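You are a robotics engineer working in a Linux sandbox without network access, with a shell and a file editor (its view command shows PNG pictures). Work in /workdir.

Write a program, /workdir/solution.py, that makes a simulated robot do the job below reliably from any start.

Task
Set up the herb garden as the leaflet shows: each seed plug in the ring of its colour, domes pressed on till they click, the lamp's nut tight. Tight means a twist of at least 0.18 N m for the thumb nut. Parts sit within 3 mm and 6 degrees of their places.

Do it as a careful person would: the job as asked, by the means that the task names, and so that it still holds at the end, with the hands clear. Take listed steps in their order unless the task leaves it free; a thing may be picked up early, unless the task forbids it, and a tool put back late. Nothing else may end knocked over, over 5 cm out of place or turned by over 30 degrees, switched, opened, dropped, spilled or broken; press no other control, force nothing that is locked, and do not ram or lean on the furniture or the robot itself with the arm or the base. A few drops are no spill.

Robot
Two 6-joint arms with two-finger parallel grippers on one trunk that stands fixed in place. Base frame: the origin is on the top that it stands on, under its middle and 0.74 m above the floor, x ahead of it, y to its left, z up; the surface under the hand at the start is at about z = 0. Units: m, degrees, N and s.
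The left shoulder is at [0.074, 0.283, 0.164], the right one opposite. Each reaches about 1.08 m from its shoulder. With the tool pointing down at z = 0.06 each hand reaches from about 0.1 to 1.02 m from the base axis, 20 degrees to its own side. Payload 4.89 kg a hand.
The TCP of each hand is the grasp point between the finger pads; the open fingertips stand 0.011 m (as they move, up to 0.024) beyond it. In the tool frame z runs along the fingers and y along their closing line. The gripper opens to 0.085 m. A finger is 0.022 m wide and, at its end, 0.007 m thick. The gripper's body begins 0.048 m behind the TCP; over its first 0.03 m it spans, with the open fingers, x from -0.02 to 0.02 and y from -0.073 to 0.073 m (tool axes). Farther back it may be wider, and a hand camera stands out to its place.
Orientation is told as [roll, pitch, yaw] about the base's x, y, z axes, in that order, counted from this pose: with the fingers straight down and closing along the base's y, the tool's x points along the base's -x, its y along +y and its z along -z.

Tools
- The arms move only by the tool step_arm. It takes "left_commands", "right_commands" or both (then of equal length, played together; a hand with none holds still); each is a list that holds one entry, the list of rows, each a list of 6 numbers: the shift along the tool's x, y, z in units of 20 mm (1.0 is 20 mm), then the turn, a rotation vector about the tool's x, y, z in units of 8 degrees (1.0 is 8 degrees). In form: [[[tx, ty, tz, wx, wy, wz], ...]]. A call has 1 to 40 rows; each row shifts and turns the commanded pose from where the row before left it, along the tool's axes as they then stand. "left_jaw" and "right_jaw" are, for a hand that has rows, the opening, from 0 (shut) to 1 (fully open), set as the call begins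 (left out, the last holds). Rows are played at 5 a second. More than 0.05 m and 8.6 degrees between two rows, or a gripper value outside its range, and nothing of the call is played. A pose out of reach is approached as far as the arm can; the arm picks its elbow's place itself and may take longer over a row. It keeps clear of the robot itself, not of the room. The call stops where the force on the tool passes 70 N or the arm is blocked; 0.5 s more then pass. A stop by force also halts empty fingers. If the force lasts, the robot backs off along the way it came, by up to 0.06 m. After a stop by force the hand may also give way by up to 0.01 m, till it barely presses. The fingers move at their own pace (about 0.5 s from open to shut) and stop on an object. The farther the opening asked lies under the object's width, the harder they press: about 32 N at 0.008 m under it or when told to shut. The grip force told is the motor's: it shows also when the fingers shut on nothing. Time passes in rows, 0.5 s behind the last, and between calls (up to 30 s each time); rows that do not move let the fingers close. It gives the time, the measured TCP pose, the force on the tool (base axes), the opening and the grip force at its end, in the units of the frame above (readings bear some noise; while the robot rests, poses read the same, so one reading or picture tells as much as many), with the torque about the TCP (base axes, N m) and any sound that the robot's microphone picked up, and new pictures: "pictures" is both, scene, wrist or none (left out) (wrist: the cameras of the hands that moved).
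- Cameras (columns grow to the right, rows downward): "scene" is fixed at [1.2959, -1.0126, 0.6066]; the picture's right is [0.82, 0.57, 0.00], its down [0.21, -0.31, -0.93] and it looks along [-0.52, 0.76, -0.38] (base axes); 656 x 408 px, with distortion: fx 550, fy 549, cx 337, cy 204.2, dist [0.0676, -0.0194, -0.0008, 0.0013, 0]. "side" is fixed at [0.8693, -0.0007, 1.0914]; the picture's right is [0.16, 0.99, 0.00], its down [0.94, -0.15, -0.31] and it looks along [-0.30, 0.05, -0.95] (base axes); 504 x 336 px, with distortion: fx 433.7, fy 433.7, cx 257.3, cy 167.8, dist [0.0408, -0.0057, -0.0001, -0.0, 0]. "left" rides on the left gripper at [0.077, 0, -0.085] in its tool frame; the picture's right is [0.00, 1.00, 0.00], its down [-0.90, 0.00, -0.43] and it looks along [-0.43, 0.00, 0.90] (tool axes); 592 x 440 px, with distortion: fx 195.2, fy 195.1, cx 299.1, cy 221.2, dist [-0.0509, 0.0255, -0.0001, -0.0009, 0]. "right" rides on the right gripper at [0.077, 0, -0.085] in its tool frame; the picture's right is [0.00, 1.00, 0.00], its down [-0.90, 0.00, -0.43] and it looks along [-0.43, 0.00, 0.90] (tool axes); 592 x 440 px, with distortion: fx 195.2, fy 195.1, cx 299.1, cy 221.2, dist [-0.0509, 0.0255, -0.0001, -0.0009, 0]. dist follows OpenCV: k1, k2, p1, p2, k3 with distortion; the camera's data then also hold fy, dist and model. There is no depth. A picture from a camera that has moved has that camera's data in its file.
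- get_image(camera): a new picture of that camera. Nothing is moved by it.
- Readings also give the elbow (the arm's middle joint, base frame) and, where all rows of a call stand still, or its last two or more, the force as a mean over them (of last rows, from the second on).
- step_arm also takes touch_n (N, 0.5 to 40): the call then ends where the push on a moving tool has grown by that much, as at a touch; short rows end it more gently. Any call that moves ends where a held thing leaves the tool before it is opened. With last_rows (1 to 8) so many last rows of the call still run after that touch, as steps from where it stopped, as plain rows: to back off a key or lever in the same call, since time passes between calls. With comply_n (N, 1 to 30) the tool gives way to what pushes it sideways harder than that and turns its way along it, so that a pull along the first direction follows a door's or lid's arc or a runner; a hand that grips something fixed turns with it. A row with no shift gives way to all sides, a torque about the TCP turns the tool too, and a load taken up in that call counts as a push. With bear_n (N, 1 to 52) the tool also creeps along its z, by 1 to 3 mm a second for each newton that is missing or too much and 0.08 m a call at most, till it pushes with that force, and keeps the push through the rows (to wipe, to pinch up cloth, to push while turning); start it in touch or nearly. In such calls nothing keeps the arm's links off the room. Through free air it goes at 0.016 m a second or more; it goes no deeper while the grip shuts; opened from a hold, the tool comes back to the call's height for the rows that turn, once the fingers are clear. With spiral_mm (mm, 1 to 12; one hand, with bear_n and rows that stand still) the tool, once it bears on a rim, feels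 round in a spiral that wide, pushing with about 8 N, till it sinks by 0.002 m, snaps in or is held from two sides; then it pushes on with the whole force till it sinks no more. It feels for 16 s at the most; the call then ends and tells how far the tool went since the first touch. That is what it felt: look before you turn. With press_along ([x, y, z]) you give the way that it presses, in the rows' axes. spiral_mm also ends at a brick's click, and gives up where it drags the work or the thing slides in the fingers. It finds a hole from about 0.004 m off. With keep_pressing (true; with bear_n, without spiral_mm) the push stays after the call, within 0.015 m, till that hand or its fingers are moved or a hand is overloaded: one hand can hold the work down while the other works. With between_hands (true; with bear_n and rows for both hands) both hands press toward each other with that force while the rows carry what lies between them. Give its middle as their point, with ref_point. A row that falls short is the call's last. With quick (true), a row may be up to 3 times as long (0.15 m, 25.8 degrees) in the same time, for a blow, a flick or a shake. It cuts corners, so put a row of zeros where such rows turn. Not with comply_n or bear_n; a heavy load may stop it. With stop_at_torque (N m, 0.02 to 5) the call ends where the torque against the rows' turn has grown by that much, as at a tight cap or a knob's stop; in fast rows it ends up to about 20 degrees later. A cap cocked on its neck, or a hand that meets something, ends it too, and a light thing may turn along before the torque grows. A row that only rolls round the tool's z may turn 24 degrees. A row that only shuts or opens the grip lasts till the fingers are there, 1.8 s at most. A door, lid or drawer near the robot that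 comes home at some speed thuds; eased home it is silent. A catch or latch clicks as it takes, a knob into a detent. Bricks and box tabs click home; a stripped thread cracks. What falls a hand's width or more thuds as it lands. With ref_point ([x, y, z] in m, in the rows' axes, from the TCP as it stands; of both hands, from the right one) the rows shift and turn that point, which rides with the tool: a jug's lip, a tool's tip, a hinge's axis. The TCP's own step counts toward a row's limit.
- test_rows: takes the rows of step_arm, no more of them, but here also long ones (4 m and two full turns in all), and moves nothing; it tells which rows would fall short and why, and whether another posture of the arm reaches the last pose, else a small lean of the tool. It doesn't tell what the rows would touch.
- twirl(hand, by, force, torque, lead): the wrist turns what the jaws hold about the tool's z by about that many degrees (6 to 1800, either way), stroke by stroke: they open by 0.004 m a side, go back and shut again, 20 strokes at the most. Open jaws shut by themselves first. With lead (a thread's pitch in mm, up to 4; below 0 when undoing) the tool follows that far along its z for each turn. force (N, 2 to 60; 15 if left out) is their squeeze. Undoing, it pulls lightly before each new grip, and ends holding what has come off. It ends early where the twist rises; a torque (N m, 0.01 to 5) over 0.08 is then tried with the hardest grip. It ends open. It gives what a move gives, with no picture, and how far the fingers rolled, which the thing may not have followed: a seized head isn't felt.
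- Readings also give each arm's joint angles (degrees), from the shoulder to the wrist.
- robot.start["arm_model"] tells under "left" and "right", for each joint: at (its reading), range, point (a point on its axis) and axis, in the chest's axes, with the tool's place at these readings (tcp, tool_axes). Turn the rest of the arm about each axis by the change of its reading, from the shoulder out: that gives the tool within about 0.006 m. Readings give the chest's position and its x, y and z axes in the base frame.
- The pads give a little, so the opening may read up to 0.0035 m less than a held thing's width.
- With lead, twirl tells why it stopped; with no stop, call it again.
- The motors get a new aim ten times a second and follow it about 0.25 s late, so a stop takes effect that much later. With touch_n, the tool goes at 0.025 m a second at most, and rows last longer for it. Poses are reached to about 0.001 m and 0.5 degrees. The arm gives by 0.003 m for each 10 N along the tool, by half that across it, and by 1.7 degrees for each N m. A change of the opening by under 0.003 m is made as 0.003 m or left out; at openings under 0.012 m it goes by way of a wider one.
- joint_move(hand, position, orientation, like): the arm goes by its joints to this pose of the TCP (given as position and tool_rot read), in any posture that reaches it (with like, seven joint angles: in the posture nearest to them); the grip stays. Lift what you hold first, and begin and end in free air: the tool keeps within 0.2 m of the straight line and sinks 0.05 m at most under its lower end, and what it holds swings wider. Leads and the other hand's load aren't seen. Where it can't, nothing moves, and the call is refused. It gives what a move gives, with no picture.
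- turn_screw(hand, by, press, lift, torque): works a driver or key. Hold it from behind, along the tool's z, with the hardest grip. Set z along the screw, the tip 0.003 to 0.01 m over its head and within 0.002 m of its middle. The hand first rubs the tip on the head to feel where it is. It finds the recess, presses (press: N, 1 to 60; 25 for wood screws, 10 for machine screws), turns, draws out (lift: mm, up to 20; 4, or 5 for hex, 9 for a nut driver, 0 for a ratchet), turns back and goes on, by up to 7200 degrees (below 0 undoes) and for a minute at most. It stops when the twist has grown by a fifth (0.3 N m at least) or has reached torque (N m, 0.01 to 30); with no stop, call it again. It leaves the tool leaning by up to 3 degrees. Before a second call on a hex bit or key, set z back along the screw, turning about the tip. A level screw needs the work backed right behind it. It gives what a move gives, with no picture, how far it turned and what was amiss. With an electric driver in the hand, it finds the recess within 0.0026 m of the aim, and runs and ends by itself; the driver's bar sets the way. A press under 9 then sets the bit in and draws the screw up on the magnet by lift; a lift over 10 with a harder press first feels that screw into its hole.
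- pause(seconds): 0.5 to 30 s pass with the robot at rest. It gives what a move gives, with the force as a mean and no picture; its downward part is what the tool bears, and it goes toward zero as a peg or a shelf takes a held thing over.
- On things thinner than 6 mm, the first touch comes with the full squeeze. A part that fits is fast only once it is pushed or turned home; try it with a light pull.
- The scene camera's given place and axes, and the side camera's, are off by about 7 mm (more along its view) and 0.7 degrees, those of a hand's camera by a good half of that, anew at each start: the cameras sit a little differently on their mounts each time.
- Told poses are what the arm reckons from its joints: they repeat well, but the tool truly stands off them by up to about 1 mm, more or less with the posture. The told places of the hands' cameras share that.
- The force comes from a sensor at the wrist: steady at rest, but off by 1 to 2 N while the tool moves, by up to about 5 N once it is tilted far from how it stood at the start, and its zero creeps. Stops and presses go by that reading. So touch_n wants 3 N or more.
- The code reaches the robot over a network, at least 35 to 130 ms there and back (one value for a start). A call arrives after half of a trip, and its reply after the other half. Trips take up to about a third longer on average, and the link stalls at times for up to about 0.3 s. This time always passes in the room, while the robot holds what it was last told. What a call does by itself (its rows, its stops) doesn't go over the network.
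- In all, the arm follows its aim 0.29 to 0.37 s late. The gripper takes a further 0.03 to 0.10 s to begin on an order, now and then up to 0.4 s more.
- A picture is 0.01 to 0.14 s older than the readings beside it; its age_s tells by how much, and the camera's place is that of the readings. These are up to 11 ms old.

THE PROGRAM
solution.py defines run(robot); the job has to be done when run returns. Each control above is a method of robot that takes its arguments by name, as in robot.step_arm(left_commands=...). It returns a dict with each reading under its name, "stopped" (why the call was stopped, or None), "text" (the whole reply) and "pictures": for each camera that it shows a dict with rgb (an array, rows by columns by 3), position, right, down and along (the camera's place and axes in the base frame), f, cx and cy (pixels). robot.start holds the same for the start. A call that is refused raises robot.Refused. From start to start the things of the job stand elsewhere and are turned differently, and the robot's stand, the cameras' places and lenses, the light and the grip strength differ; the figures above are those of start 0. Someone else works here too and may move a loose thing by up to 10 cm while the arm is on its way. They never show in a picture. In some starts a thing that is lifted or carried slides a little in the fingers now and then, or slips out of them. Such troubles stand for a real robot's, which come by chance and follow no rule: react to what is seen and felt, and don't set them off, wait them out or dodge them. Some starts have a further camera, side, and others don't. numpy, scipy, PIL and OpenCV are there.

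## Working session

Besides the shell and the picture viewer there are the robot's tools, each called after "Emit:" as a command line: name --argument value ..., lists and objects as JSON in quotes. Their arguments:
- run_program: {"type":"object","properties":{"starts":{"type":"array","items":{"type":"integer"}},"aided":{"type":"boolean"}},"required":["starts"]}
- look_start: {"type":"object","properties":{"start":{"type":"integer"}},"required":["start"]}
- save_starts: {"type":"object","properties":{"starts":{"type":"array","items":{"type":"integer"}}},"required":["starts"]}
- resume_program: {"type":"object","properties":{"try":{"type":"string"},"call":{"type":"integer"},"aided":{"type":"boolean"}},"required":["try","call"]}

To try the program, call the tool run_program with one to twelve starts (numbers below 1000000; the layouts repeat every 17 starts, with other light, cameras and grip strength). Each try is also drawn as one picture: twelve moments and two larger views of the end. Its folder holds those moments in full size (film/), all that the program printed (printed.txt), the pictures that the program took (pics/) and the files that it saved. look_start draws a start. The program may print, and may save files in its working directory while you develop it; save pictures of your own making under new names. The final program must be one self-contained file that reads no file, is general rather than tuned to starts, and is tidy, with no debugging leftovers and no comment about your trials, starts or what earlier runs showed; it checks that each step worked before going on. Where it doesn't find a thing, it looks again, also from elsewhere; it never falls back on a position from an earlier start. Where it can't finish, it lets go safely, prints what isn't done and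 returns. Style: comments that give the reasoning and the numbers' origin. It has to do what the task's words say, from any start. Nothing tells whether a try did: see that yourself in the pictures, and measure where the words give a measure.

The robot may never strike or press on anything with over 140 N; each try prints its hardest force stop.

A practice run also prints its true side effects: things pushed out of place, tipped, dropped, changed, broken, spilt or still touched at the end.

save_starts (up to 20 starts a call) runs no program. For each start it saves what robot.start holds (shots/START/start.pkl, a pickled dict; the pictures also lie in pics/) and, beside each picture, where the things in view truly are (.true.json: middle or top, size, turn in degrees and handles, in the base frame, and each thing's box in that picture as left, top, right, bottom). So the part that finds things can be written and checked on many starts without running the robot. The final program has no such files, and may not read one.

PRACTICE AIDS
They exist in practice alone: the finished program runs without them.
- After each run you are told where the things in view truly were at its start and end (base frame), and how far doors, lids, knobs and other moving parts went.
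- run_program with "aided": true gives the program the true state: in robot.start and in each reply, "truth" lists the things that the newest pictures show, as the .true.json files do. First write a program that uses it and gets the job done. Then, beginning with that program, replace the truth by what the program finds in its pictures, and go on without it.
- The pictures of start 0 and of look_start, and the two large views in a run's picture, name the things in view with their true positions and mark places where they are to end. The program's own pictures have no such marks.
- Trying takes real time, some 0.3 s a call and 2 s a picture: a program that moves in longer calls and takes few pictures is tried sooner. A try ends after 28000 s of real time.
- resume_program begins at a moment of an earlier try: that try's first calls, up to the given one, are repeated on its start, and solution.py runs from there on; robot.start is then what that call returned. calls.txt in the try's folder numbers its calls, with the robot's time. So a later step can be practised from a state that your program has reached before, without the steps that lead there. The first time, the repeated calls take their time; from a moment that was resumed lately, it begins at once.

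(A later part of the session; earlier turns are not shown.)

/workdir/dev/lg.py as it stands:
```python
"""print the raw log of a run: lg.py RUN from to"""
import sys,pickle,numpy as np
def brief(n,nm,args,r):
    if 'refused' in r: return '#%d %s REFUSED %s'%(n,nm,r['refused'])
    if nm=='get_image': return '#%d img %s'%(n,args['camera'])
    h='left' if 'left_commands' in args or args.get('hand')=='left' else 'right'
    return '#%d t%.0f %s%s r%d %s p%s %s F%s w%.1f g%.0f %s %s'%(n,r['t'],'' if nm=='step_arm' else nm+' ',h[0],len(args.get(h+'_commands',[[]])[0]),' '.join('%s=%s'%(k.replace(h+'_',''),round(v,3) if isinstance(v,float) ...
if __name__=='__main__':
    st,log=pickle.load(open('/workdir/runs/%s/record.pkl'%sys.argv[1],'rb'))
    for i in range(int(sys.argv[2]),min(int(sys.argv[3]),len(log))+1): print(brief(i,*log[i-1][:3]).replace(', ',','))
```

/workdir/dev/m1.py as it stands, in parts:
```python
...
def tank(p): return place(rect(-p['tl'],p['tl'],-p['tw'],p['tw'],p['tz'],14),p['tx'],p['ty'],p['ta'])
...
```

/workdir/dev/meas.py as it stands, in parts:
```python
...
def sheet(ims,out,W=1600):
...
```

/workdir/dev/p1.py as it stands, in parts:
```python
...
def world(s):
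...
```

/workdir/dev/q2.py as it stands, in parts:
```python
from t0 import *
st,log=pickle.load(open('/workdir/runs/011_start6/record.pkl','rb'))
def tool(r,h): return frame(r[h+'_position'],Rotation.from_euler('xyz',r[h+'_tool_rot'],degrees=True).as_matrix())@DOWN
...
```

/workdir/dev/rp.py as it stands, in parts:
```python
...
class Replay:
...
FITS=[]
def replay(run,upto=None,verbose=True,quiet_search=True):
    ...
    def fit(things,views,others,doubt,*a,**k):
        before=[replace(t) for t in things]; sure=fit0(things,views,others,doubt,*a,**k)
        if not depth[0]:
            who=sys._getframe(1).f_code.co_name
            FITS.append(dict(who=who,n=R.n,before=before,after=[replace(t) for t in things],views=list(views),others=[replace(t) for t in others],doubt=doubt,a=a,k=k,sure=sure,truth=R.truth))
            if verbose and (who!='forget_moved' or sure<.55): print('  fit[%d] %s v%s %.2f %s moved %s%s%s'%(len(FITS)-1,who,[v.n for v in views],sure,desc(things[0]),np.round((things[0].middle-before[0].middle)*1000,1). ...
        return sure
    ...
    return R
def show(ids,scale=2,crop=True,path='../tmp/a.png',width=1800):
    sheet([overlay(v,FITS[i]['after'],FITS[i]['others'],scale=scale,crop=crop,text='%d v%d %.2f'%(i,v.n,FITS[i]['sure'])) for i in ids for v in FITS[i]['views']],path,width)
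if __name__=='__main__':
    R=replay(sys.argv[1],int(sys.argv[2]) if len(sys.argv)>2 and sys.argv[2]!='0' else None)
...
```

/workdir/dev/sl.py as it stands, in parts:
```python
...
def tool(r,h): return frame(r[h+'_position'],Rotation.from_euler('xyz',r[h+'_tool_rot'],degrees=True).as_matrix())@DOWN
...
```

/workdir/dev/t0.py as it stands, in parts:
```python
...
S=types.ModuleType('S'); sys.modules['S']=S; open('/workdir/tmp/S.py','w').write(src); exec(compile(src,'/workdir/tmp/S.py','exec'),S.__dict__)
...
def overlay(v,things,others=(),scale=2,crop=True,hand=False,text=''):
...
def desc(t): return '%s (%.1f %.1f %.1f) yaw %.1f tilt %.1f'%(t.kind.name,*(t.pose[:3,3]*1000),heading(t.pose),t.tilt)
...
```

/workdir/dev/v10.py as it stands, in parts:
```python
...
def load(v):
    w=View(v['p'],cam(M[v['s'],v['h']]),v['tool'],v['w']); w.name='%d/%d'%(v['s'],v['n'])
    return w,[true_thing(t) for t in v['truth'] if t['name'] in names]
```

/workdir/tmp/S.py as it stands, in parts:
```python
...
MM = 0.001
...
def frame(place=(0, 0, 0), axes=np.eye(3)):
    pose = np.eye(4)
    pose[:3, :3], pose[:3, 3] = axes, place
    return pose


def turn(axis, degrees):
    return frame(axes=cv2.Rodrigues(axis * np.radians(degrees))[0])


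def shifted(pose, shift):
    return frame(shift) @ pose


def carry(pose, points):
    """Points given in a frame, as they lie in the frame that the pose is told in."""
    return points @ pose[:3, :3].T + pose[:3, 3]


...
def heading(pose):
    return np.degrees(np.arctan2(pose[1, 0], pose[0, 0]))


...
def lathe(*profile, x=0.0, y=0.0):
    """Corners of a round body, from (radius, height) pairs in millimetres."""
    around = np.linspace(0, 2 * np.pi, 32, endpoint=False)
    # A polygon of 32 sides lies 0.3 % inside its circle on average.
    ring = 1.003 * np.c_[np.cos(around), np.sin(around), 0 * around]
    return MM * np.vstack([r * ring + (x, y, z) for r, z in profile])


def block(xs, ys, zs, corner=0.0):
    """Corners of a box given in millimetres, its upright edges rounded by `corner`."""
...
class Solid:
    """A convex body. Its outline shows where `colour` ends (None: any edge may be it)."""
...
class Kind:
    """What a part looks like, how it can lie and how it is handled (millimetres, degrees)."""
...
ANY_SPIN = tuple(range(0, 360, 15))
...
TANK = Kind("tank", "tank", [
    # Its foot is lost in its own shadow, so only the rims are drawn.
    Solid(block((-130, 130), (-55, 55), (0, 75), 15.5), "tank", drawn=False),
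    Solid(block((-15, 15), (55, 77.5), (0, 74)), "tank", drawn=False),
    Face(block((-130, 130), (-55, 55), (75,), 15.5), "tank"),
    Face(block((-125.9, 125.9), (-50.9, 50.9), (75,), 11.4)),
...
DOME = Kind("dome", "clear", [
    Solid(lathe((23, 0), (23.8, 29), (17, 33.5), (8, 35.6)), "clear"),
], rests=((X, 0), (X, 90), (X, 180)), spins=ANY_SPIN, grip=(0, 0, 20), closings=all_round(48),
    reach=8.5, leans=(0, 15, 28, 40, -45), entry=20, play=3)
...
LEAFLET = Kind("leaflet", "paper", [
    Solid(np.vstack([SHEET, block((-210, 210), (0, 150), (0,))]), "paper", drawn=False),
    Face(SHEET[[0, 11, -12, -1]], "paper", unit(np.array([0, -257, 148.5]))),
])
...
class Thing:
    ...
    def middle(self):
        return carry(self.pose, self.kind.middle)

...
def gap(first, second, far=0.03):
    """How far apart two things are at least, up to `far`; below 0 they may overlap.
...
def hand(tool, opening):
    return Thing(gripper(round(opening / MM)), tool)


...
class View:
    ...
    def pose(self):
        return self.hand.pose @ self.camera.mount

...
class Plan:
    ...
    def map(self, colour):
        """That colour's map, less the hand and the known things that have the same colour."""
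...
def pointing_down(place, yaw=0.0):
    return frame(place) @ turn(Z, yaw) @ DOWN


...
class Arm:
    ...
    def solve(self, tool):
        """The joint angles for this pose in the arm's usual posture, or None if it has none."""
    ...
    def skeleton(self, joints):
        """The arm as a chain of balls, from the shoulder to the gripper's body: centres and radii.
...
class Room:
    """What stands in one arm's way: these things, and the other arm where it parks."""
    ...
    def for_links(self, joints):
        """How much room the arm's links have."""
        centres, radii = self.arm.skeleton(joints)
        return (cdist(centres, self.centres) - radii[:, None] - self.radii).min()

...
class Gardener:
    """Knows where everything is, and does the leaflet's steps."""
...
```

```bash
cd /workdir/dev && python3 lg.py 011_start4 552 580 | cut -c1-150; (timeout 560 python3 rp.py 011_start4 580 > ../tmp/r4.txt 2>&1; grep -v "^    #" ../tmp/r4.txt | tail -22 | cut -c1-200)
```

```text
#552 t1067 l r3  p[555.2,270.0,62.8] [0.0,37.1,95.1] F[0.2,0.0,1.6] w34.8 g0  
#553 t1070 l r12 touch_n=4 p[555.2,269.7,35.2] [0.0,37.1,95.1] F[0.8,0.4,1.1] w34.8 g0  
#554 t1072 l r4 jaw=0.0 p[555.1,269.7,35.2] [0.0,37.1,95.1] F[0.8,0.0,1.5] w22.0 g36  
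#555 t1081 l r40  p[547.8,-134.5,309.3] [-8.5,-52.4,-55.8] F[2.1,0.2,0.1] w22.0 g36  
#556 t1084 l r9  p[547.8,-149.1,250.8] [-0.7,-53.6,-66.1] F[1.6,-0.1,1.0] w22.0 g36  
#557 img left
#558 t1086 l r5  p[546.7,-153.3,231.4] [0.1,-53.4,-66.8] F[1.2,-0.9,0.6] w22.0 g35  
#559 img left
#560 t1088 l r3  p[546.0,-151.2,232.4] [0.1,-53.4,-66.8] F[1.2,-0.9,0.6] w22.0 g36  
#561 t1090 l r3  p[546.0,-151.1,231.2] [0.1,-53.4,-66.8] F[1.4,-0.4,0.6] w22.0 g36  
#562 t1091 l r3  p[546.7,-152.1,232.0] [0.1,-53.4,-66.8] F[1.2,0.1,0.4] w22.0 g36  
#563 t1093 l r24 touch_n=4 p[546.9,-151.7,224.0] [0.0,-53.3,-66.7] F[1.2,-0.6,0.2] w22.0 g36 stopped in row 6 (left hand): the force on the tool chang
#564 t1094 l r3 bear_n=6 p[547.0,-151.7,221.0] [0.0,-53.4,-66.7] F[1.1,-0.1,1.3] w22.0 g36  
#565 t1095 l r2  p[547.0,-151.9,231.4] [0.1,-53.4,-66.8] F[1.2,-0.5,-0.1] w22.0 g36  
#566 img left
#567 t1097 l r3  p[547.0,-151.9,231.4] [0.1,-53.4,-66.8] F[1.3,-0.2,0.0] w22.0 g36  
#568 t1099 l r3  p[546.3,-151.1,232.2] [0.6,-52.7,-67.2] F[1.2,-0.5,0.2] w22.0 g35  
#569 t1100 l r3  p[546.2,-151.1,231.8] [0.1,-53.3,-66.3] F[1.9,-0.7,0.6] w22.0 g36  
#570 t1104 l r24 touch_n=4 p[546.5,-152.0,206.1] [0.2,-53.3,-66.4] F[0.8,0.8,0.2] w22.0 g36 stopped in row 13 (left hand): the force on the tool chang
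#571 t1105 l r3 bear_n=6 p[546.4,-151.8,203.5] [0.2,-53.4,-66.4] F[1.3,0.7,2.9] w22.0 g36  
#572 t1106 l r3  p[546.3,-151.8,231.4] [0.1,-53.3,-66.3] F[1.1,-0.2,0.1] w22.0 g36  
#573 img left
#574 t1108 l r3  p[545.2,-151.7,231.1] [0.4,-53.8,-67.0] F[1.6,0.0,0.8] w22.0 g36  
#575 t1110 l r3  p[545.0,-151.9,232.1] [0.1,-53.3,-66.8] F[1.9,-0.5,0.3] w22.0 g35  
#576 t1111 l r3  p[545.9,-151.2,231.8] [0.9,-53.1,-67.4] F[1.4,-0.8,0.5] w22.0 g36  
#577 t1115 l r24 touch_n=4 p[545.8,-151.6,193.8] [0.9,-53.1,-67.4] F[1.4,-0.8,0.3] w22.0 g36 stopped in row 18 (left hand): the force on the tool chan
#578 t1117 l r3 bear_n=6 p[545.8,-151.4,191.5] [0.9,-53.1,-67.4] F[1.3,-0.9,0.8] w22.0 g35  
#579 t1118 l r4  p[546.2,-151.0,231.4] [0.9,-53.1,-67.4] F[1.5,-0.7,0.0] w22.0 g36  
#580 img left
  fit[440] measure v[547, 549] 1.00 post (567.7 119.1 22.9) yaw -175.3 tilt 90.9 moved [-0.3, -0.1, -1.4] err [-0.5, 1.2, -0.9] true yaw -176 tilt 90
  fit[441] measure_load v[557] 0.87 post (553.2 -162.9 100.0) yaw 23.2 tilt 0.3 moved [0.3, 0.2, 0.2] err [0.6, -0.3, 1.5] true yaw 23 tilt 1
  fit[442] measure_load v[557] 0.81 post (551.1 -158.9 99.2) yaw 23.3 tilt 0.5 moved [-1.8, 4.6, -0.6] err [-1.5, 4.0, 0.7] true yaw 23 tilt 1
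  fit[443] follow_garden v[557] 0.56 tank (527.3 -103.4 0.0) yaw -156.8 tilt 0.0 moved [-0.2, -1.1, 0.0] err [-0.3, 0.1, -0.5] true yaw -158 tilt 0
  fit[444] seat v[557] 0.77 tank (526.8 -104.7 -0.0) yaw -157.1 tilt 0.0 moved [-0.5, -1.3, 0.0] err [-0.8, -1.2, -0.5] true yaw -158 tilt 0
  fit[445] measure_load v[559] 0.83 post (552.7 -166.2 80.6) yaw 23.1 tilt 0.1 moved [-0.0, 0.1, 0.1] err [0.7, -1.2, 1.1] true yaw 23 tilt 1
  fit[446] measure_load v[559] 0.80 post (557.3 -175.5 84.2) yaw 23.2 tilt 4.7 moved [0.5, -0.9, 3.2] err [1.1, -2.2, 4.3] true yaw 23 tilt 1
  fit[447] follow_garden v[559] 0.55 tank (527.6 -102.8 0.0) yaw -156.8 tilt 0.0 moved [0.3, 0.7, 0.0] err [0.0, 0.8, -0.5] true yaw -158 tilt 0
  fit[448] seat v[557, 559] 0.62 tank (526.5 -103.3 -0.0) yaw -157.1 tilt 0.0 moved [-1.2, -0.5, 0.0] err [-1.1, 0.3, -0.5] true yaw -158 tilt 0
  fit[449] measure_load v[566] 0.82 post (552.8 -165.1 80.7) yaw 23.1 tilt 0.2 moved [-0.0, 0.0, 0.1] err [0.9, -0.8, 1.2] true yaw 23 tilt 1
  fit[450] measure_load v[566] 0.77 post (558.1 -175.6 84.7) yaw 23.1 tilt 5.1 moved [0.8, -1.7, 3.6] err [1.7, -2.4, 4.7] true yaw 23 tilt 1
  fit[451] follow_garden v[566] 0.55 tank (527.8 -102.8 0.0) yaw -156.8 tilt 0.0 moved [0.2, -0.0, 0.0] err [0.2, 0.8, -0.5] true yaw -158 tilt 0
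  fit[452] seat v[557, 566] 0.45 tank (526.6 -103.3 -0.0) yaw -157.1 tilt 0.0 moved [-1.2, -0.5, 0.0] err [-1.0, 0.2, -0.5] true yaw -158 tilt 0
  fit[453] measure_load v[573] 0.85 post (552.0 -164.5 80.7) yaw 23.6 tilt 0.2 moved [-0.1, 0.1, 0.0] err [0.3, -0.4, 1.2] true yaw 23 tilt 0
  fit[454] measure_load v[573] 0.77 post (557.0 -174.8 85.2) yaw 23.6 tilt 5.1 moved [0.5, -1.0, 4.1] err [0.9, -1.5, 5.3] true yaw 23 tilt 0
  fit[455] follow_garden v[573] 0.55 tank (527.3 -102.3 0.0) yaw -156.8 tilt 0.0 moved [-0.5, 0.5, 0.0] err [-0.3, 1.2, -0.5] true yaw -158 tilt 0
  fit[456] seat v[557, 573] 0.45 tank (526.3 -102.7 0.0) yaw -157.0 tilt 0.0 moved [-1.0, -0.4, -0.0] err [-1.2, 0.8, -0.5] true yaw -158 tilt 0
  fit[457] measure_load v[580] 0.85 post (552.7 -163.7 80.8) yaw 23.1 tilt 0.2 moved [0.1, -0.2, 0.1] err [0.4, -0.6, 1.3] true yaw 23 tilt 1
  fit[458] measure_load v[580] 0.77 post (558.2 -175.1 85.1) yaw 23.1 tilt 5.6 moved [0.8, -1.8, 3.9] err [1.1, -2.3, 5.1] true yaw 23 tilt 1
  fit[459] follow_garden v[580] 0.55 tank (527.6 -102.8 0.0) yaw -156.8 tilt 0.0 moved [0.3, -0.4, 0.0] err [0.0, 0.8, -0.5] true yaw -158 tilt 0
  fit[460] seat v[557, 580] 0.52 tank (526.5 -103.2 0.0) yaw -157.0 tilt 0.0 moved [-1.1, -0.5, -0.0] err [-1.1, 0.3, -0.5] true yaw -158 tilt 0
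end of record
```

```bash
cd /workdir/dev && grep -n "lamp\|post" ../tmp/r4.txt | head -24 | cut -c1-190; cat > w2.py <<'E'
from rp import *
R=replay('011_start1',128,verbose=False)
g=R.g; arm=g.left; print([desc(t) for t in g.fixed], arm.parking[:3,3], g.right.parking[:3,3], g.right.tool[:3,3])
E
python3 lg.py 011_start1 120 132 | cut -c1-140; timeout 500 python3 w2.py | tail -3
```

```text
65:  search v32 ['lamp (430.2 235.5 3.8) yaw 88.2 tilt 0.3']
66:  search v32 ['post (558.0 118.1 19.8) yaw 178.2 tilt 89.9', 'post (564.5 323.0 20.6) yaw -1.8 tilt 90.3']
77:  search v34 ['lamp (430.8 236.1 3.4) yaw 88.2 tilt 0.3']
97:  search v36 ['lamp (431.9 236.3 5.1) yaw 88.0 tilt 0.2']
473:  search v309 ['post (534.1 -553.0 16.9) yaw -174.3 tilt 90.0', 'post (532.8 -553.1 16.7) yaw -163.9 tilt 90.0', 'post (526.8 -795.2 16.7) yaw 47.3 tilt 90.0']
474:  fit[280] take_stock v[307, 309] 0.11 post (528.5 -794.4 20.4) yaw -69.9 tilt 90.1 moved [1.2, 0.8, 3.5] err [-29.9, -913.0, -1.8] true yaw 178 tilt 90
476:  search v311 ['post (433.2 -618.3 16.2) yaw 124.9 tilt 90.1', 'post (432.6 -823.3 16.0) yaw 127.1 tilt 90.0', 'post (433.0 -581.7 16.0) yaw -68.4 tilt 90.0', 'post (432.7 -807.2 16.2) y
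477:  fit[281] take_stock v[307, 311] 0.64 post (432.7 -823.3 16.2) yaw 156.7 tilt 90.0 moved [-0.1, 0.0, 0.2] err [-129.2, -941.8, -5.8] true yaw 178 tilt 90
478:  fit[282] take_stock v[307, 311] 0.60 post (432.6 -804.5 15.9) yaw -93.5 tilt 90.2 moved [-0.2, 2.7, -0.7] err [-129.2, -923.0, -6.5] true yaw 178 tilt 90
480:  fit[283] forget_moved v[313] 0.44 post (434.4 -823.3 16.2) yaw 159.6 tilt 90.0 moved [1.3, 0.0, -0.0] err [-127.9, -941.8, -5.8] true yaw 178 tilt 90
483:  search v317 ['post (441.8 -852.2 15.1) yaw -114.5 tilt 90.0']
484:  fit[284] take_stock v[315, 317] 0.71 post (441.5 -853.9 14.5) yaw -110.1 tilt 90.1 moved [0.1, -1.7, -0.9] err [-120.1, -972.4, -7.8] true yaw 178 tilt 90
486:  fit[285] forget_moved v[319] 0.33 post (441.5 -852.7 14.7) yaw -163.9 tilt 90.1 moved [2.9, 1.2, 0.3] err [-117.2, -971.3, -7.5] true yaw 178 tilt 90
487:  search v319 ['post (459.1 -606.7 14.9) yaw -0.4 tilt 90.1', 'post (459.3 -606.5 14.3) yaw -0.4 tilt 90.1', 'post (457.7 -811.6 14.8) yaw 179.6 tilt 90.0', 'post (461.3 -605.9 15.7) yaw
488:  fit[286] take_stock v[315, 317, 319] 0.36 post (453.1 -606.7 25.3) yaw 0.1 tilt 90.8 moved [-4.9, 0.0, 8.9] err [-108.7, -952.2, 1.6] true yaw 178 tilt 90
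489:  fit[287] take_stock v[315, 317, 319] 0.43 post (453.2 -605.8 24.1) yaw 0.0 tilt 90.6 moved [-5.1, 0.7, 8.7] err [-108.7, -951.3, 0.9] true yaw 178 tilt 90
490:  fit[288] take_stock v[315, 317, 319] 0.43 post (453.5 -810.5 21.0) yaw -180.0 tilt 89.4 moved [-5.1, 1.1, 7.4] err [-108.5, -929.0, 0.2] true yaw 178 tilt 90
491:  fit[289] take_stock v[315, 317, 319] 0.23 post (453.8 -607.4 25.8) yaw 21.2 tilt 90.2 moved [-7.0, -1.5, 9.8] err [-108.4, -952.9, 3.4] true yaw 178 tilt 90
492:  fit[290] take_stock v[315, 317, 319] 0.34 post (453.3 -810.8 22.3) yaw 180.0 tilt 89.6 moved [-4.9, 0.9, 7.6] err [-108.7, -929.3, 1.1] true yaw 178 tilt 90
493:  fit[291] take_stock v[315, 317, 319] 0.23 post (453.2 -815.6 26.3) yaw -36.2 tilt 90.3 moved [-6.5, 4.2, 8.7] err [-108.5, -934.1, 3.7] true yaw 178 tilt 90
494:  fit[292] take_stock v[315, 317, 319] 0.23 post (453.2 -812.6 26.1) yaw -13.3 tilt 90.1 moved [-6.1, -0.3, 8.3] err [-108.5, -931.1, 3.9] true yaw 178 tilt 90
496:  search v321 ['post (251.3 -550.4 11.4) yaw 89.9 tilt 90.0', 'post (461.0 -613.4 12.2) yaw -0.2 tilt 89.9', 'post (459.5 -757.6 13.6) yaw 179.6 tilt 90.0', 'post (251.9 -553.8 15.3) yaw
497:  fit[293] take_stock v[317, 319, 321] 0.17 post (251.6 -545.9 4.4) yaw 90.7 tilt 90.5 moved [0.3, 6.1, -7.9] err [-196.9, -776.5, -18.6] true yaw 178 tilt 90
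498:  fit[294] take_stock v[317, 319, 321] 0.42 post (454.7 -611.1 24.0) yaw -0.1 tilt 90.2 moved [-6.2, 2.4, 11.1] err [-107.5, -956.6, 1.6] true yaw 178 tilt 90
#120 img left
#121 t286 l r8  p[630.1,231.4,103.4] [-0.4,-0.1,-1.7] F[-0.6,0.2,0.4] w48.3 g0  
#122 img left
#123 t287 l r3  p[629.3,232.2,104.7] [0.4,-0.2,-1.0] F[-0.8,0.6,0.5] w48.3 g0  
#124 t288 l r3  p[629.9,231.4,104.3] [0.1,0.2,-1.0] F[-0.3,0.7,0.2] w48.3 g0  
#125 t290 l r3  p[630.3,232.9,104.5] [-0.3,-0.1,-1.5] F[-0.3,0.4,0.7] w48.3 g0  
#126 t292 l r9 touch_n=4 p[630.2,232.8,83.5] [-0.3,0.0,-1.5] F[-0.6,0.6,0.6] w48.3 g0  
#127 t294 l r4 jaw=0.355 p[630.2,232.8,83.7] [-0.3,0.0,-1.5] F[-0.4,0.2,0.8] w35.3 g19  
#128 t298 l r8  p[630.6,231.8,174.3] [0.1,0.2,-1.0] F[-0.7,-0.1,-0.3] w35.3 g20  
#129 t299 l r4  p[629.5,232.1,98.1] [0.0,-0.4,-1.5] F[-0.2,0.2,0.1] w35.3 g20  
#130 t302 l r11 touch_n=4 p[630.1,231.9,83.3] [0.0,-0.4,-1.5] F[-0.3,0.2,1.2] w35.3 g20 stopped in row 9 (left hand): the force on the tool 
#131 t303 l r3 jaw=0.568 p[630.0,231.9,83.3] [0.0,-0.4,-1.5] F[-0.5,0.5,0.4] w47.9 g0  
#132 t309 l r9 jaw=0.567 p[706.9,230.5,156.2] [0.0,-0.4,-1.5] F[-0.9,0.6,0.4] w47.9 g0  
The green plug has to be tried again: the left arm can't get there.
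end of record
['leaflet (313.4 19.5 3.8) yaw 97.8 tilt 0.6'] [0.35 0.35 0.38] [ 0.35 -0.45  0.38] [ 0.3486 -0.4503  0.3794]
```

```bash
cd /workdir/dev && cat > w2.py <<'E'
from rp import *
near0=S.Room.near
def near(self,tool,opening):
    try: return near0(self,tool,opening)
    except Mishap:
        arm=self.arm; print('near failed',tool.round(3))
        for up in (0,.05,.1,.2,.3):
            p=shifted(tool,up*Z); j=arm.solve(p); print(up,j if j is None else (j.round(),self.for_links(j),[(t.kind.name,round(gap(hand(p,opening),t),3)) for t in self.things if gap(hand(p,opening),t)<.02]))
        raise
S.Room.near=near
R=replay('011_start1',128,verbose=False)
E
timeout 500 python3 w2.py | tail -12
```

```text
Done: orange basket.
near failed [[-0.872  0.489 -0.     0.675]
 [ 0.489  0.872  0.    -0.164]
 [ 0.    -0.    -1.     0.207]
 [ 0.     0.     0.     1.   ]]
0 (array([34., 55., 29., 84., 90.,  5.]), np.float64(-0.028396660292233582), [])
0.05 (array([34., 58., 15., 73., 90.,  5.]), np.float64(-0.039657446515978016), [])
0.1 None
0.2 None
0.3 None
The green plug has to be tried again: the left arm can't get there.
end of record
```

```bash
cd /workdir/dev && cat > p5.py <<'E'
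from p1 import *
def trays(s):
    return [Thing(TR,frame((*t['centre'][:2],0))@turn(Z,t['yaw'])) for t in json.load(open(f'/workdir/shots/{s}/pics/000_side.true.json'))['things'] if 'tray' in t['name']]
TR=Kind('tray',None,[Solid(block((-145,145),(-145,145),(0,16)))])
for s in range(17):
    robot=types.SimpleNamespace(start=pickle.load(open(f'../shots/{s}/start.pkl','rb'))); g=Gardener(robot); W=world(s); L=W[-1]; tank=[t for t in W if t.kind is TANK][0]
    groups={'Rpick':[], 'Lpick':[], 'Rseat':[], 'Lseat':[]}
    for t in W[:-1]:
        if t.kind is TANK: continue
        arm=g.left if t.middle[1]>0 else g.right
        for z in (t.top-.01,.2): groups[arm.side[0].upper()+'pick'].append((arm,pointing_down((*carry(t.pose,np.array(t.kind.grip)*MM)[:2],z))))
    for x in(-.08,.08):
        for z in (.13,.21):
            for arm in (g.left,g.right): groups[arm.side[0].upper()+'seat'].append((arm,pointing_down(carry(tank.pose,(x,0,z)))))
    groups['Lseat'].append((g.left,pointing_down(carry(tank.pose,(0,.066,.32)))))
    B={}
    for k,v in groups.items():
        sk=[a.skeleton(j) for a,p in v if (j:=a.solve(p)) is not None]; c=np.vstack([x[0] for x in sk]); r=np.concatenate([x[1] for x in sk]); m=(c[:,0]<.42)&(c[:,2]<.4); B[k]=(c[m],r[m])
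    def clear(pose): P=carry(pose,LEAFLET.points); return [int(((cdist(c,P).min(1)-r).min())*1000) for c,r in B.values()]
    obst=trays(s)+[tank]
    def room(pose): return int(min(gap(Thing(LEAFLET,pose),o,.2) for o in obst)*1000)
    def parts(pose): return int(min(gap(Thing(LEAFLET,pose),o,.2) for o in W[:-1])*1000)
    front=carry(L.pose,np.array([[-.21,0,0],[.21,0,0]]))[:,0]
    best=[]
    for xmax in (front.mean(),front.max()):
        C=[frame((xmax,y,0))@turn(Z,90) for y in np.arange(-.08,.081,.01)]
        p=max(C,key=lambda p:min(clear(p))); best.append('(%.3f %.2f) %s room %d parts %d'%(p[0,3],p[1,3],clear(p),room(p),parts(p)))
    print(s,'now (%.3f %.3f %d)'%(*L.pose[:2,3],heading(L.pose)),clear(L.pose),'room',room(L.pose),'parts',parts(L.pose),'|',' | '.join(best))
E
python3 p5.py
```

```text
0 now (0.322 -0.092 96) [6, 93, 74, 112] room 26 parts 41 | (0.322 -0.00) [40, 39, 73, 59] room 48 parts 60 | (0.344 -0.00) [53, 49, 90, 76] room 26 parts 38
1 now (0.314 0.024 98) [39, 22, 88, 18] room 61 parts 61 | (0.314 0.01) [17, 25, 67, 37] room 78 parts 81 | (0.343 0.01) [39, 42, 89, 61] room 49 parts 51
2 now (0.305 0.024 88) [18, 19, 92, 67] room 14 parts 21 | (0.305 0.02) [15, 20, 91, 61] room 16 parts 18 | (0.313 0.02) [19, 24, 97, 68] room 8 parts 11
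3 now (0.317 -0.151 82) [-41, 151, 43, 130] room 31 parts 81 | (0.317 0.02) [23, 19, 95, 62] room 60 parts 83 | (0.346 0.02) [43, 39, 119, 86] room 31 parts 54
4 now (0.339 0.005 99) [54, 51, 108, 55] room 33 parts 33 | (0.339 0.01) [34, 38, 88, 68] room 50 parts 52 | (0.372 0.01) [60, 59, 115, 95] room 17 parts 19
5 now (0.305 -0.136 96) [-32, 131, 49, 120] room 32 parts 48 | (0.305 0.02) [15, 12, 70, 31] room 80 parts 80 | (0.327 0.01) [23, 31, 79, 48] room 58 parts 58
6 now (0.316 -0.010 89) [16, 45, 64, 73] room 54 parts 62 | (0.316 0.01) [26, 28, 75, 64] room 58 parts 61 | (0.320 0.01) [28, 30, 77, 67] room 54 parts 57
7 now (0.304 -0.031 89) [-8, 56, 32, 44] room 57 parts 88 | (0.304 0.02) [17, 12, 61, 26] room 59 parts 92 | (0.308 0.02) [20, 14, 63, 29] room 55 parts 89
8 now (0.325 -0.009 81) [3, 53, 53, 70] room 35 parts 54 | (0.325 0.01) [25, 32, 69, 44] room 66 parts 87 | (0.358 0.01) [49, 53, 94, 70] room 33 parts 54
9 now (0.316 0.037 87) [47, 6, 90, 65] room 43 parts 60 | (0.316 -0.00) [35, 36, 72, 62] room 49 parts 57 | (0.327 -0.00) [43, 41, 80, 71] room 38 parts 46
10 now (0.295 -0.085 97) [-33, 88, 39, 60] room 59 parts 74 | (0.295 0.02) [11, 8, 58, 7] room 84 parts 111 | (0.320 0.01) [21, 28, 68, 26] room 59 parts 85
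11 now (0.298 -0.056 101) [-10, 59, 69, 68] room 39 parts 60 | (0.298 0.02) [12, 12, 66, 34] room 74 parts 91 | (0.338 0.02) [39, 35, 94, 67] room 35 parts 51
12 now (0.256 -0.069 89) [-39, 48, 4, 72] room 71 parts 87 | (0.256 0.02) [-5, 3, 51, 15] room 72 parts 92 | (0.260 0.02) [-3, 4, 53, 17] room 69 parts 88
13 now (0.263 -0.019 91) [-27, 8, 29, 36] room 54 parts 75 | (0.263 0.02) [-3, -3, 55, 18] room 58 parts 83 | (0.267 0.02) [-1, 0, 58, 21] room 54 parts 79
14 now (0.288 -0.018 82) [-10, 39, 33, 58] room 52 parts 99 | (0.288 0.01) [16, 18, 54, 32] room 81 parts 101 | (0.318 -0.00) [36, 39, 70, 57] room 52 parts 72
15 now (0.308 -0.104 97) [-8, 94, 82, 136] room 45 parts 60 | (0.308 -0.00) [29, 29, 75, 73] room 56 parts 79 | (0.334 -0.00) [46, 46, 96, 95] room 30 parts 53
16 now (0.313 -0.023 98) [19, 50, 76, 56] room 27 parts 57 | (0.313 0.02) [23, 19, 73, 45] room 48 parts 72 | (0.343 0.01) [38, 44, 89, 70] room 19 parts 44
```

```bash
cd /workdir/dev && python3 lg.py 011_start4 200 209 | cut -c1-170; python3 lg.py 011_start4 240 246 | cut -c1-170;  python3 lg.py 011_start4 296 304 | cut -c1-170; python3 - <<'E'
import pickle
st,log=pickle.load(open('/workdir/runs/011_start4/record.pkl','rb'))
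print(log[205][2]['text'][-700:])
E
```

```text
#200 t469 r r3  p[606.1,-78.1,155.6] [0.0,-1.9,22.2] F[-0.2,0.4,-1.1] w47.6 g36  
#201 t470 r r3  p[604.8,-77.9,155.3] [0.0,-1.9,22.7] F[0.5,0.3,-0.1] w47.6 g36  
#202 t472 r r3  p[605.8,-77.2,155.6] [0.3,-1.8,22.3] F[0.4,0.4,0.1] w47.6 g36  
#203 t475 r r12 touch_n=4 p[605.5,-77.4,132.9] [0.3,-1.7,22.3] F[-0.2,0.4,1.7] w47.6 g36 stopped in row 12 (right hand): the force on the tool change 
#204 t476 r r3 bear_n=6 p[605.6,-77.4,132.5] [0.4,-1.7,22.3] F[-1.1,-0.2,6.2] w47.6 g36  
#205 t478 r r3 bear_n=12 p[605.7,-77.3,132.4] [0.3,-1.7,22.3] F[-2.1,-0.5,11.0] w47.6 g36  
#206 t479 r r3 bear_n=22 p[605.7,-77.5,131.4] [0.4,-1.9,22.3] F[-6.2,-2.4,20.9] w47.6 g35  ['heard: snap']
#207 t481 r r3 jaw=0.713 p[605.6,-77.5,131.5] [0.3,-1.8,22.3] F[-0.3,0.2,0.6] w60.8 g0  
#208 t483 r r6  p[604.1,-78.7,174.7] [0.1,0.0,22.3] F[0.7,0.4,0.2] w60.8 g0  
#209 img right
#240 t539 r r12 touch_n=4 p[529.6,-108.3,132.1] [-0.4,-4.9,22.5] F[0.9,0.4,1.5] w48.0 g35 stopped in row 12 (right hand): the force on the tool change 
#241 t540 r r3 bear_n=6 p[529.9,-108.2,131.7] [-0.4,-4.9,22.5] F[0.4,-0.2,7.0] w48.0 g36  
#242 t541 r r3 bear_n=12 p[530.5,-108.3,131.3] [-0.5,-4.9,22.6] F[0.0,-0.4,11.7] w48.0 g35  
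#243 t543 r r3 bear_n=22 p[530.7,-108.4,131.1] [-0.4,-5.3,22.6] F[-1.9,0.1,19.7] w48.0 g36  
#244 t544 r r3 bear_n=32 p[530.5,-108.3,129.0] [-0.3,-5.5,22.6] F[-4.8,-1.6,29.1] w47.6 g34  ['heard: snap']
#245 t546 r r3 jaw=0.713 p[530.5,-108.4,129.1] [-0.3,-5.5,22.6] F[0.5,0.0,-0.1] w60.8 g0  
#246 t548 r r7  p[530.6,-108.5,171.4] [0.0,0.3,22.6] F[-0.1,0.3,0.0] w60.8 g0  
#296 t630 r r3  p[458.1,-138.1,155.5] [-0.2,-4.3,22.3] F[0.4,0.0,-0.6] w48.0 g35  
#297 t631 r r3  p[457.0,-138.3,155.5] [-0.2,-4.3,22.8] F[0.1,0.1,-0.2] w48.0 g35  
#298 t632 r r3  p[457.9,-137.3,155.3] [0.1,-3.7,22.8] F[-0.5,0.3,-0.1] w48.0 g36  
#299 t635 r r12 touch_n=4 p[457.1,-138.6,132.9] [0.0,-3.6,22.8] F[-0.2,0.1,2.1] w48.0 g36 stopped in row 12 (right hand): the force on the tool change 
#300 t637 r r3 bear_n=6 p[457.4,-138.4,132.4] [0.0,-3.4,22.8] F[-1.9,-1.6,4.9] w48.0 g35  
#301 t638 r r3 bear_n=12 p[457.5,-138.2,131.6] [0.0,-3.6,22.8] F[-1.8,-0.6,12.2] w48.0 g35  
#302 t640 r r3 bear_n=22 p[457.6,-138.3,130.8] [-0.1,-3.7,22.9] F[-5.2,-1.8,19.5] w47.6 g35  ['heard: snap']
#303 t642 r r3 jaw=0.713 p[457.6,-138.4,130.8] [0.0,-3.7,22.8] F[-0.2,0.3,0.5] w60.4 g0  
#304 t644 r r6  p[456.5,-138.1,175.5] [0.0,0.1,22.8] F[-0.3,0.1,-0.5] w60.4 g0  
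01]
left_moment: [0.06, -0.04, -0.01]
left_width: 0.048
left_finger_force: 0.1
left_joint angles: [-23.3, -31.4, 0.0, 107.2, 76.0, 90.1, -23.5]
left_elbow: [-0.1412, 0.3259, 0.527]
right_position: [0.6057, -0.0775, 0.1314]
right_tool_rot: [0.4, -1.9, 22.3]
right_ft_force: [-6.2, -2.4, 20.9]
right_mean force: [-4.93, -1.47, 18.5]
right_moment: [-0.06, 0.13, -0.03]
right_width: 0.0476
right_finger_force: 34.8
right_joint angles: [19.9, 24.3, 0.0, 93.3, 119.4, 89.5, -2.3]
right_elbow: [0.2221, -0.354, 0.5509]
right joints allow a turn about the tool's z of: [170.0, -170.0]
chest position: [0.0002, 0.0001, 0.1638]
chest axes: [[1.0, 0.0, 0.0004], [0.0, 1.0, 0.0], [-0.0004, 0.0, 1.0]]
heard: snap
```

```bash
cd /workdir/dev && cat > w1.py <<'E'
from rp import *
R=replay('011_start6',200,verbose=False)
ims=[]
for i in (214,215,219,220):
    f=FITS[i]; v=f['views'][-1]; ims.append(overlay(v,f['after'],f['others'],scale=5,crop=True,text='%d v%d %.2f'%(i,v.n,f['sure'])))
sheet(ims,'../tmp/a.png',1300)
print([t for t in FITS[214]['truth'] if 'dome' in t['name']][0])
E
timeout 560 python3 w1.py | tail -1
```

```text
{'name': 'clear dome', 'centre': [0.624, -0.465, 0.023], 'size': [0.048, 0.048, 0.036], 'yaw': 90.0, 'tilt': 0, 'foot_top_z': [0.005, 0.041]}
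```

View /workdir/tmp/a.png

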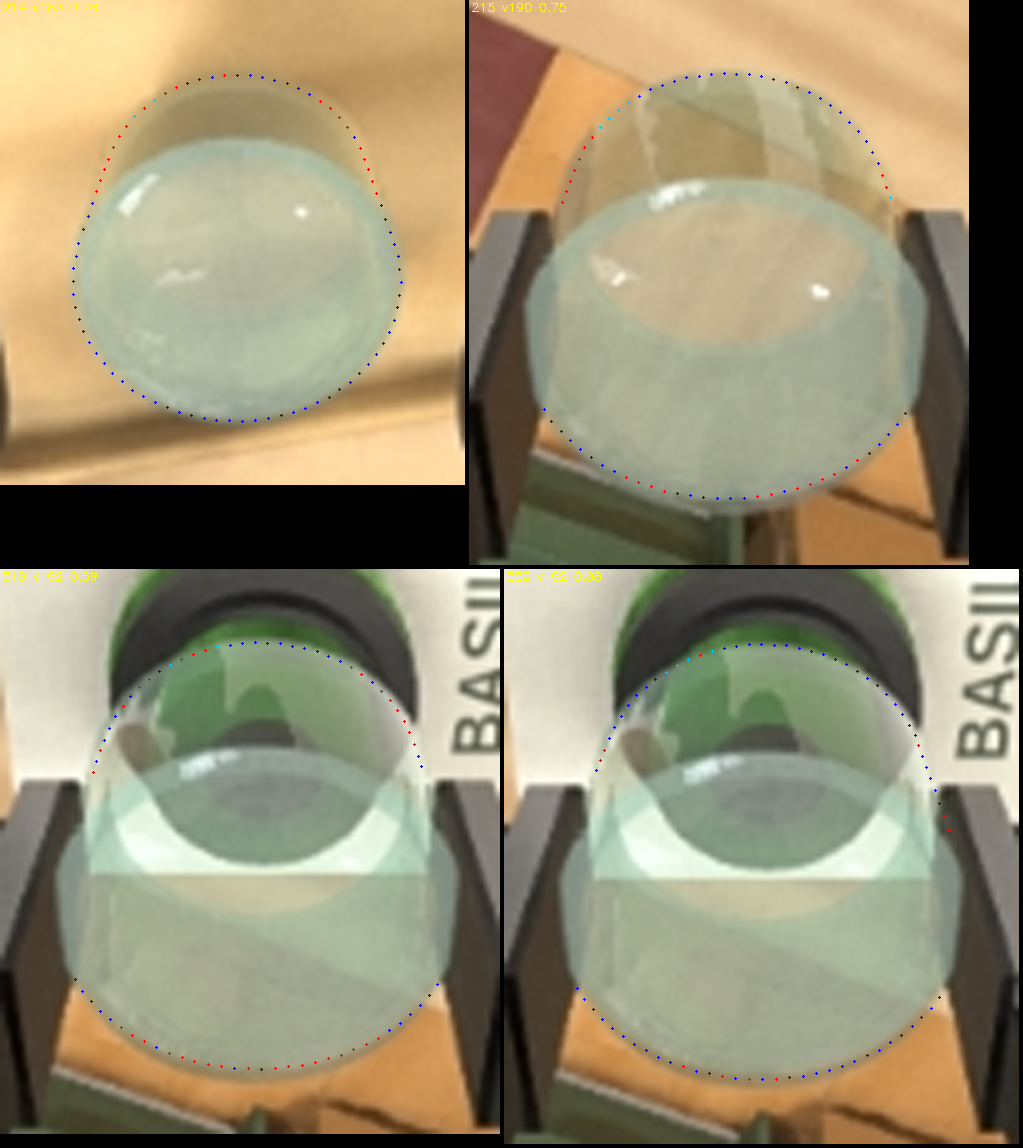

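```bash
cd /workdir/dev && cat > w3.py <<'E'
from rp import *
from multiprocessing import Pool
def grab(a):
    run,n=a; FITS.clear(); replay(run,n,verbose=False)
    F=[f for f in FITS if f['before'][0].kind is DOME and (f['who']in('measure','sits') or f['who']=='measure_load' and f['doubt'][0]<.001)]
    seen=set(); out=[]
    for f in F:
        key=(f['who'],f['views'][-1].n)
        if key in seen: continue
        seen.add(key); out.append(f)
    # only the first two in-hand views of each grasp have an untouched pose
    keep=[]; k=0
    for f in out:
        k=k+1 if f['who']=='measure_load' else 0
        if k<=2: keep.append(f)
    res=[]
    for prof in P:
        K=Kind('dome','clear',[Solid(lathe(*prof),'clear')],spins=ANY_SPIN); r={}
        for f in keep:
            t=Thing(K,f['before'][0].pose.copy()); s=fit([t],f['views'],[o for o in f['others'] if o.kind is not DOME],f['doubt'],*f['a'],**f['k'])
            r.setdefault(f['who'][:9]+str(len(f['views'])),[]).append(s)
        res.append({k:round(float(np.mean(v)),2) for k,v in r.items()})
    return res
P=[((23,0),(23.8,29),(17,33.5),(8,35.6))]+[((r0,0),(23.8,z1),(r2,z2),(8,35.7)) for r0 in(22.5,23.3) for z1,r2,z2 in((30,20,33.5),(30,21.5,33),(31,21,34),(31.5,17,34.5),(32,21,34.5))]
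if __name__=='__main__':
    with Pool(3) as p: R=p.map(grab,[('011_start6',380),('011_start4',306),('011_start2',400)])
    for i,prof in enumerate(P): print(prof,[list(r[i].values()) for r in R])
    print([list(r[0]) for r in R])
E
timeout 580 python3 w3.py | grep -v "Done\|again\|end of"
```

```text
((23, 0), (23.8, 29), (17, 33.5), (8, 35.6)) [[1.0, 0.81, 0.72], [1.0, 0.65, 0.7, 0.96], [1.0, 0.73, 0.74]]
((22.5, 0), (23.8, 30), (20, 33.5), (8, 35.7)) [[1.0, 0.83, 0.72], [1.0, 0.67, 0.65, 0.94], [1.0, 0.78, 0.72]]
((22.5, 0), (23.8, 30), (21.5, 33), (8, 35.7)) [[1.0, 0.83, 0.76], [1.0, 0.67, 0.67, 0.94], [1.0, 0.76, 0.81]]
((22.5, 0), (23.8, 31), (21, 34), (8, 35.7)) [[1.0, 0.83, 0.8], [1.0, 0.66, 0.73, 0.95], [1.0, 0.75, 0.83]]
((22.5, 0), (23.8, 31.5), (17, 34.5), (8, 35.7)) [[1.0, 0.84, 0.8], [1.0, 0.67, 0.75, 0.92], [1.0, 0.76, 0.8]]
((22.5, 0), (23.8, 32), (21, 34.5), (8, 35.7)) [[1.0, 0.83, 0.8], [1.0, 0.67, 0.75, 0.87], [1.0, 0.75, 0.81]]
((23.3, 0), (23.8, 30), (20, 33.5), (8, 35.7)) [[1.0, 0.78, 0.84], [1.0, 0.66, 0.82, 0.95], [1.0, 0.74, 0.85]]
((23.3, 0), (23.8, 30), (21.5, 33), (8, 35.7)) [[1.0, 0.8, 0.88], [1.0, 0.65, 0.82, 0.95], [1.0, 0.74, 0.89]]
((23.3, 0), (23.8, 31), (21, 34), (8, 35.7)) [[1.0, 0.77, 0.87], [1.0, 0.66, 0.83, 0.85], [1.0, 0.73, 0.87]]
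((23.3, 0), (23.8, 31.5), (17, 34.5), (8, 35.7)) [[1.0, 0.76, 0.84], [1.0, 0.65, 0.83, 0.75], [1.0, 0.71, 0.85]]
((23.3, 0), (23.8, 32), (21, 34.5), (8, 35.7)) [[1.0, 0.74, 0.81], [1.0, 0.65, 0.81, 0.66], [1.0, 0.71, 0.85]]
[['measure1', 'measure2', 'measure_l1'], ['measure1', 'measure2', 'measure_l1', 'sits1'], ['measure1', 'measure2', 'measure_l1']]
```

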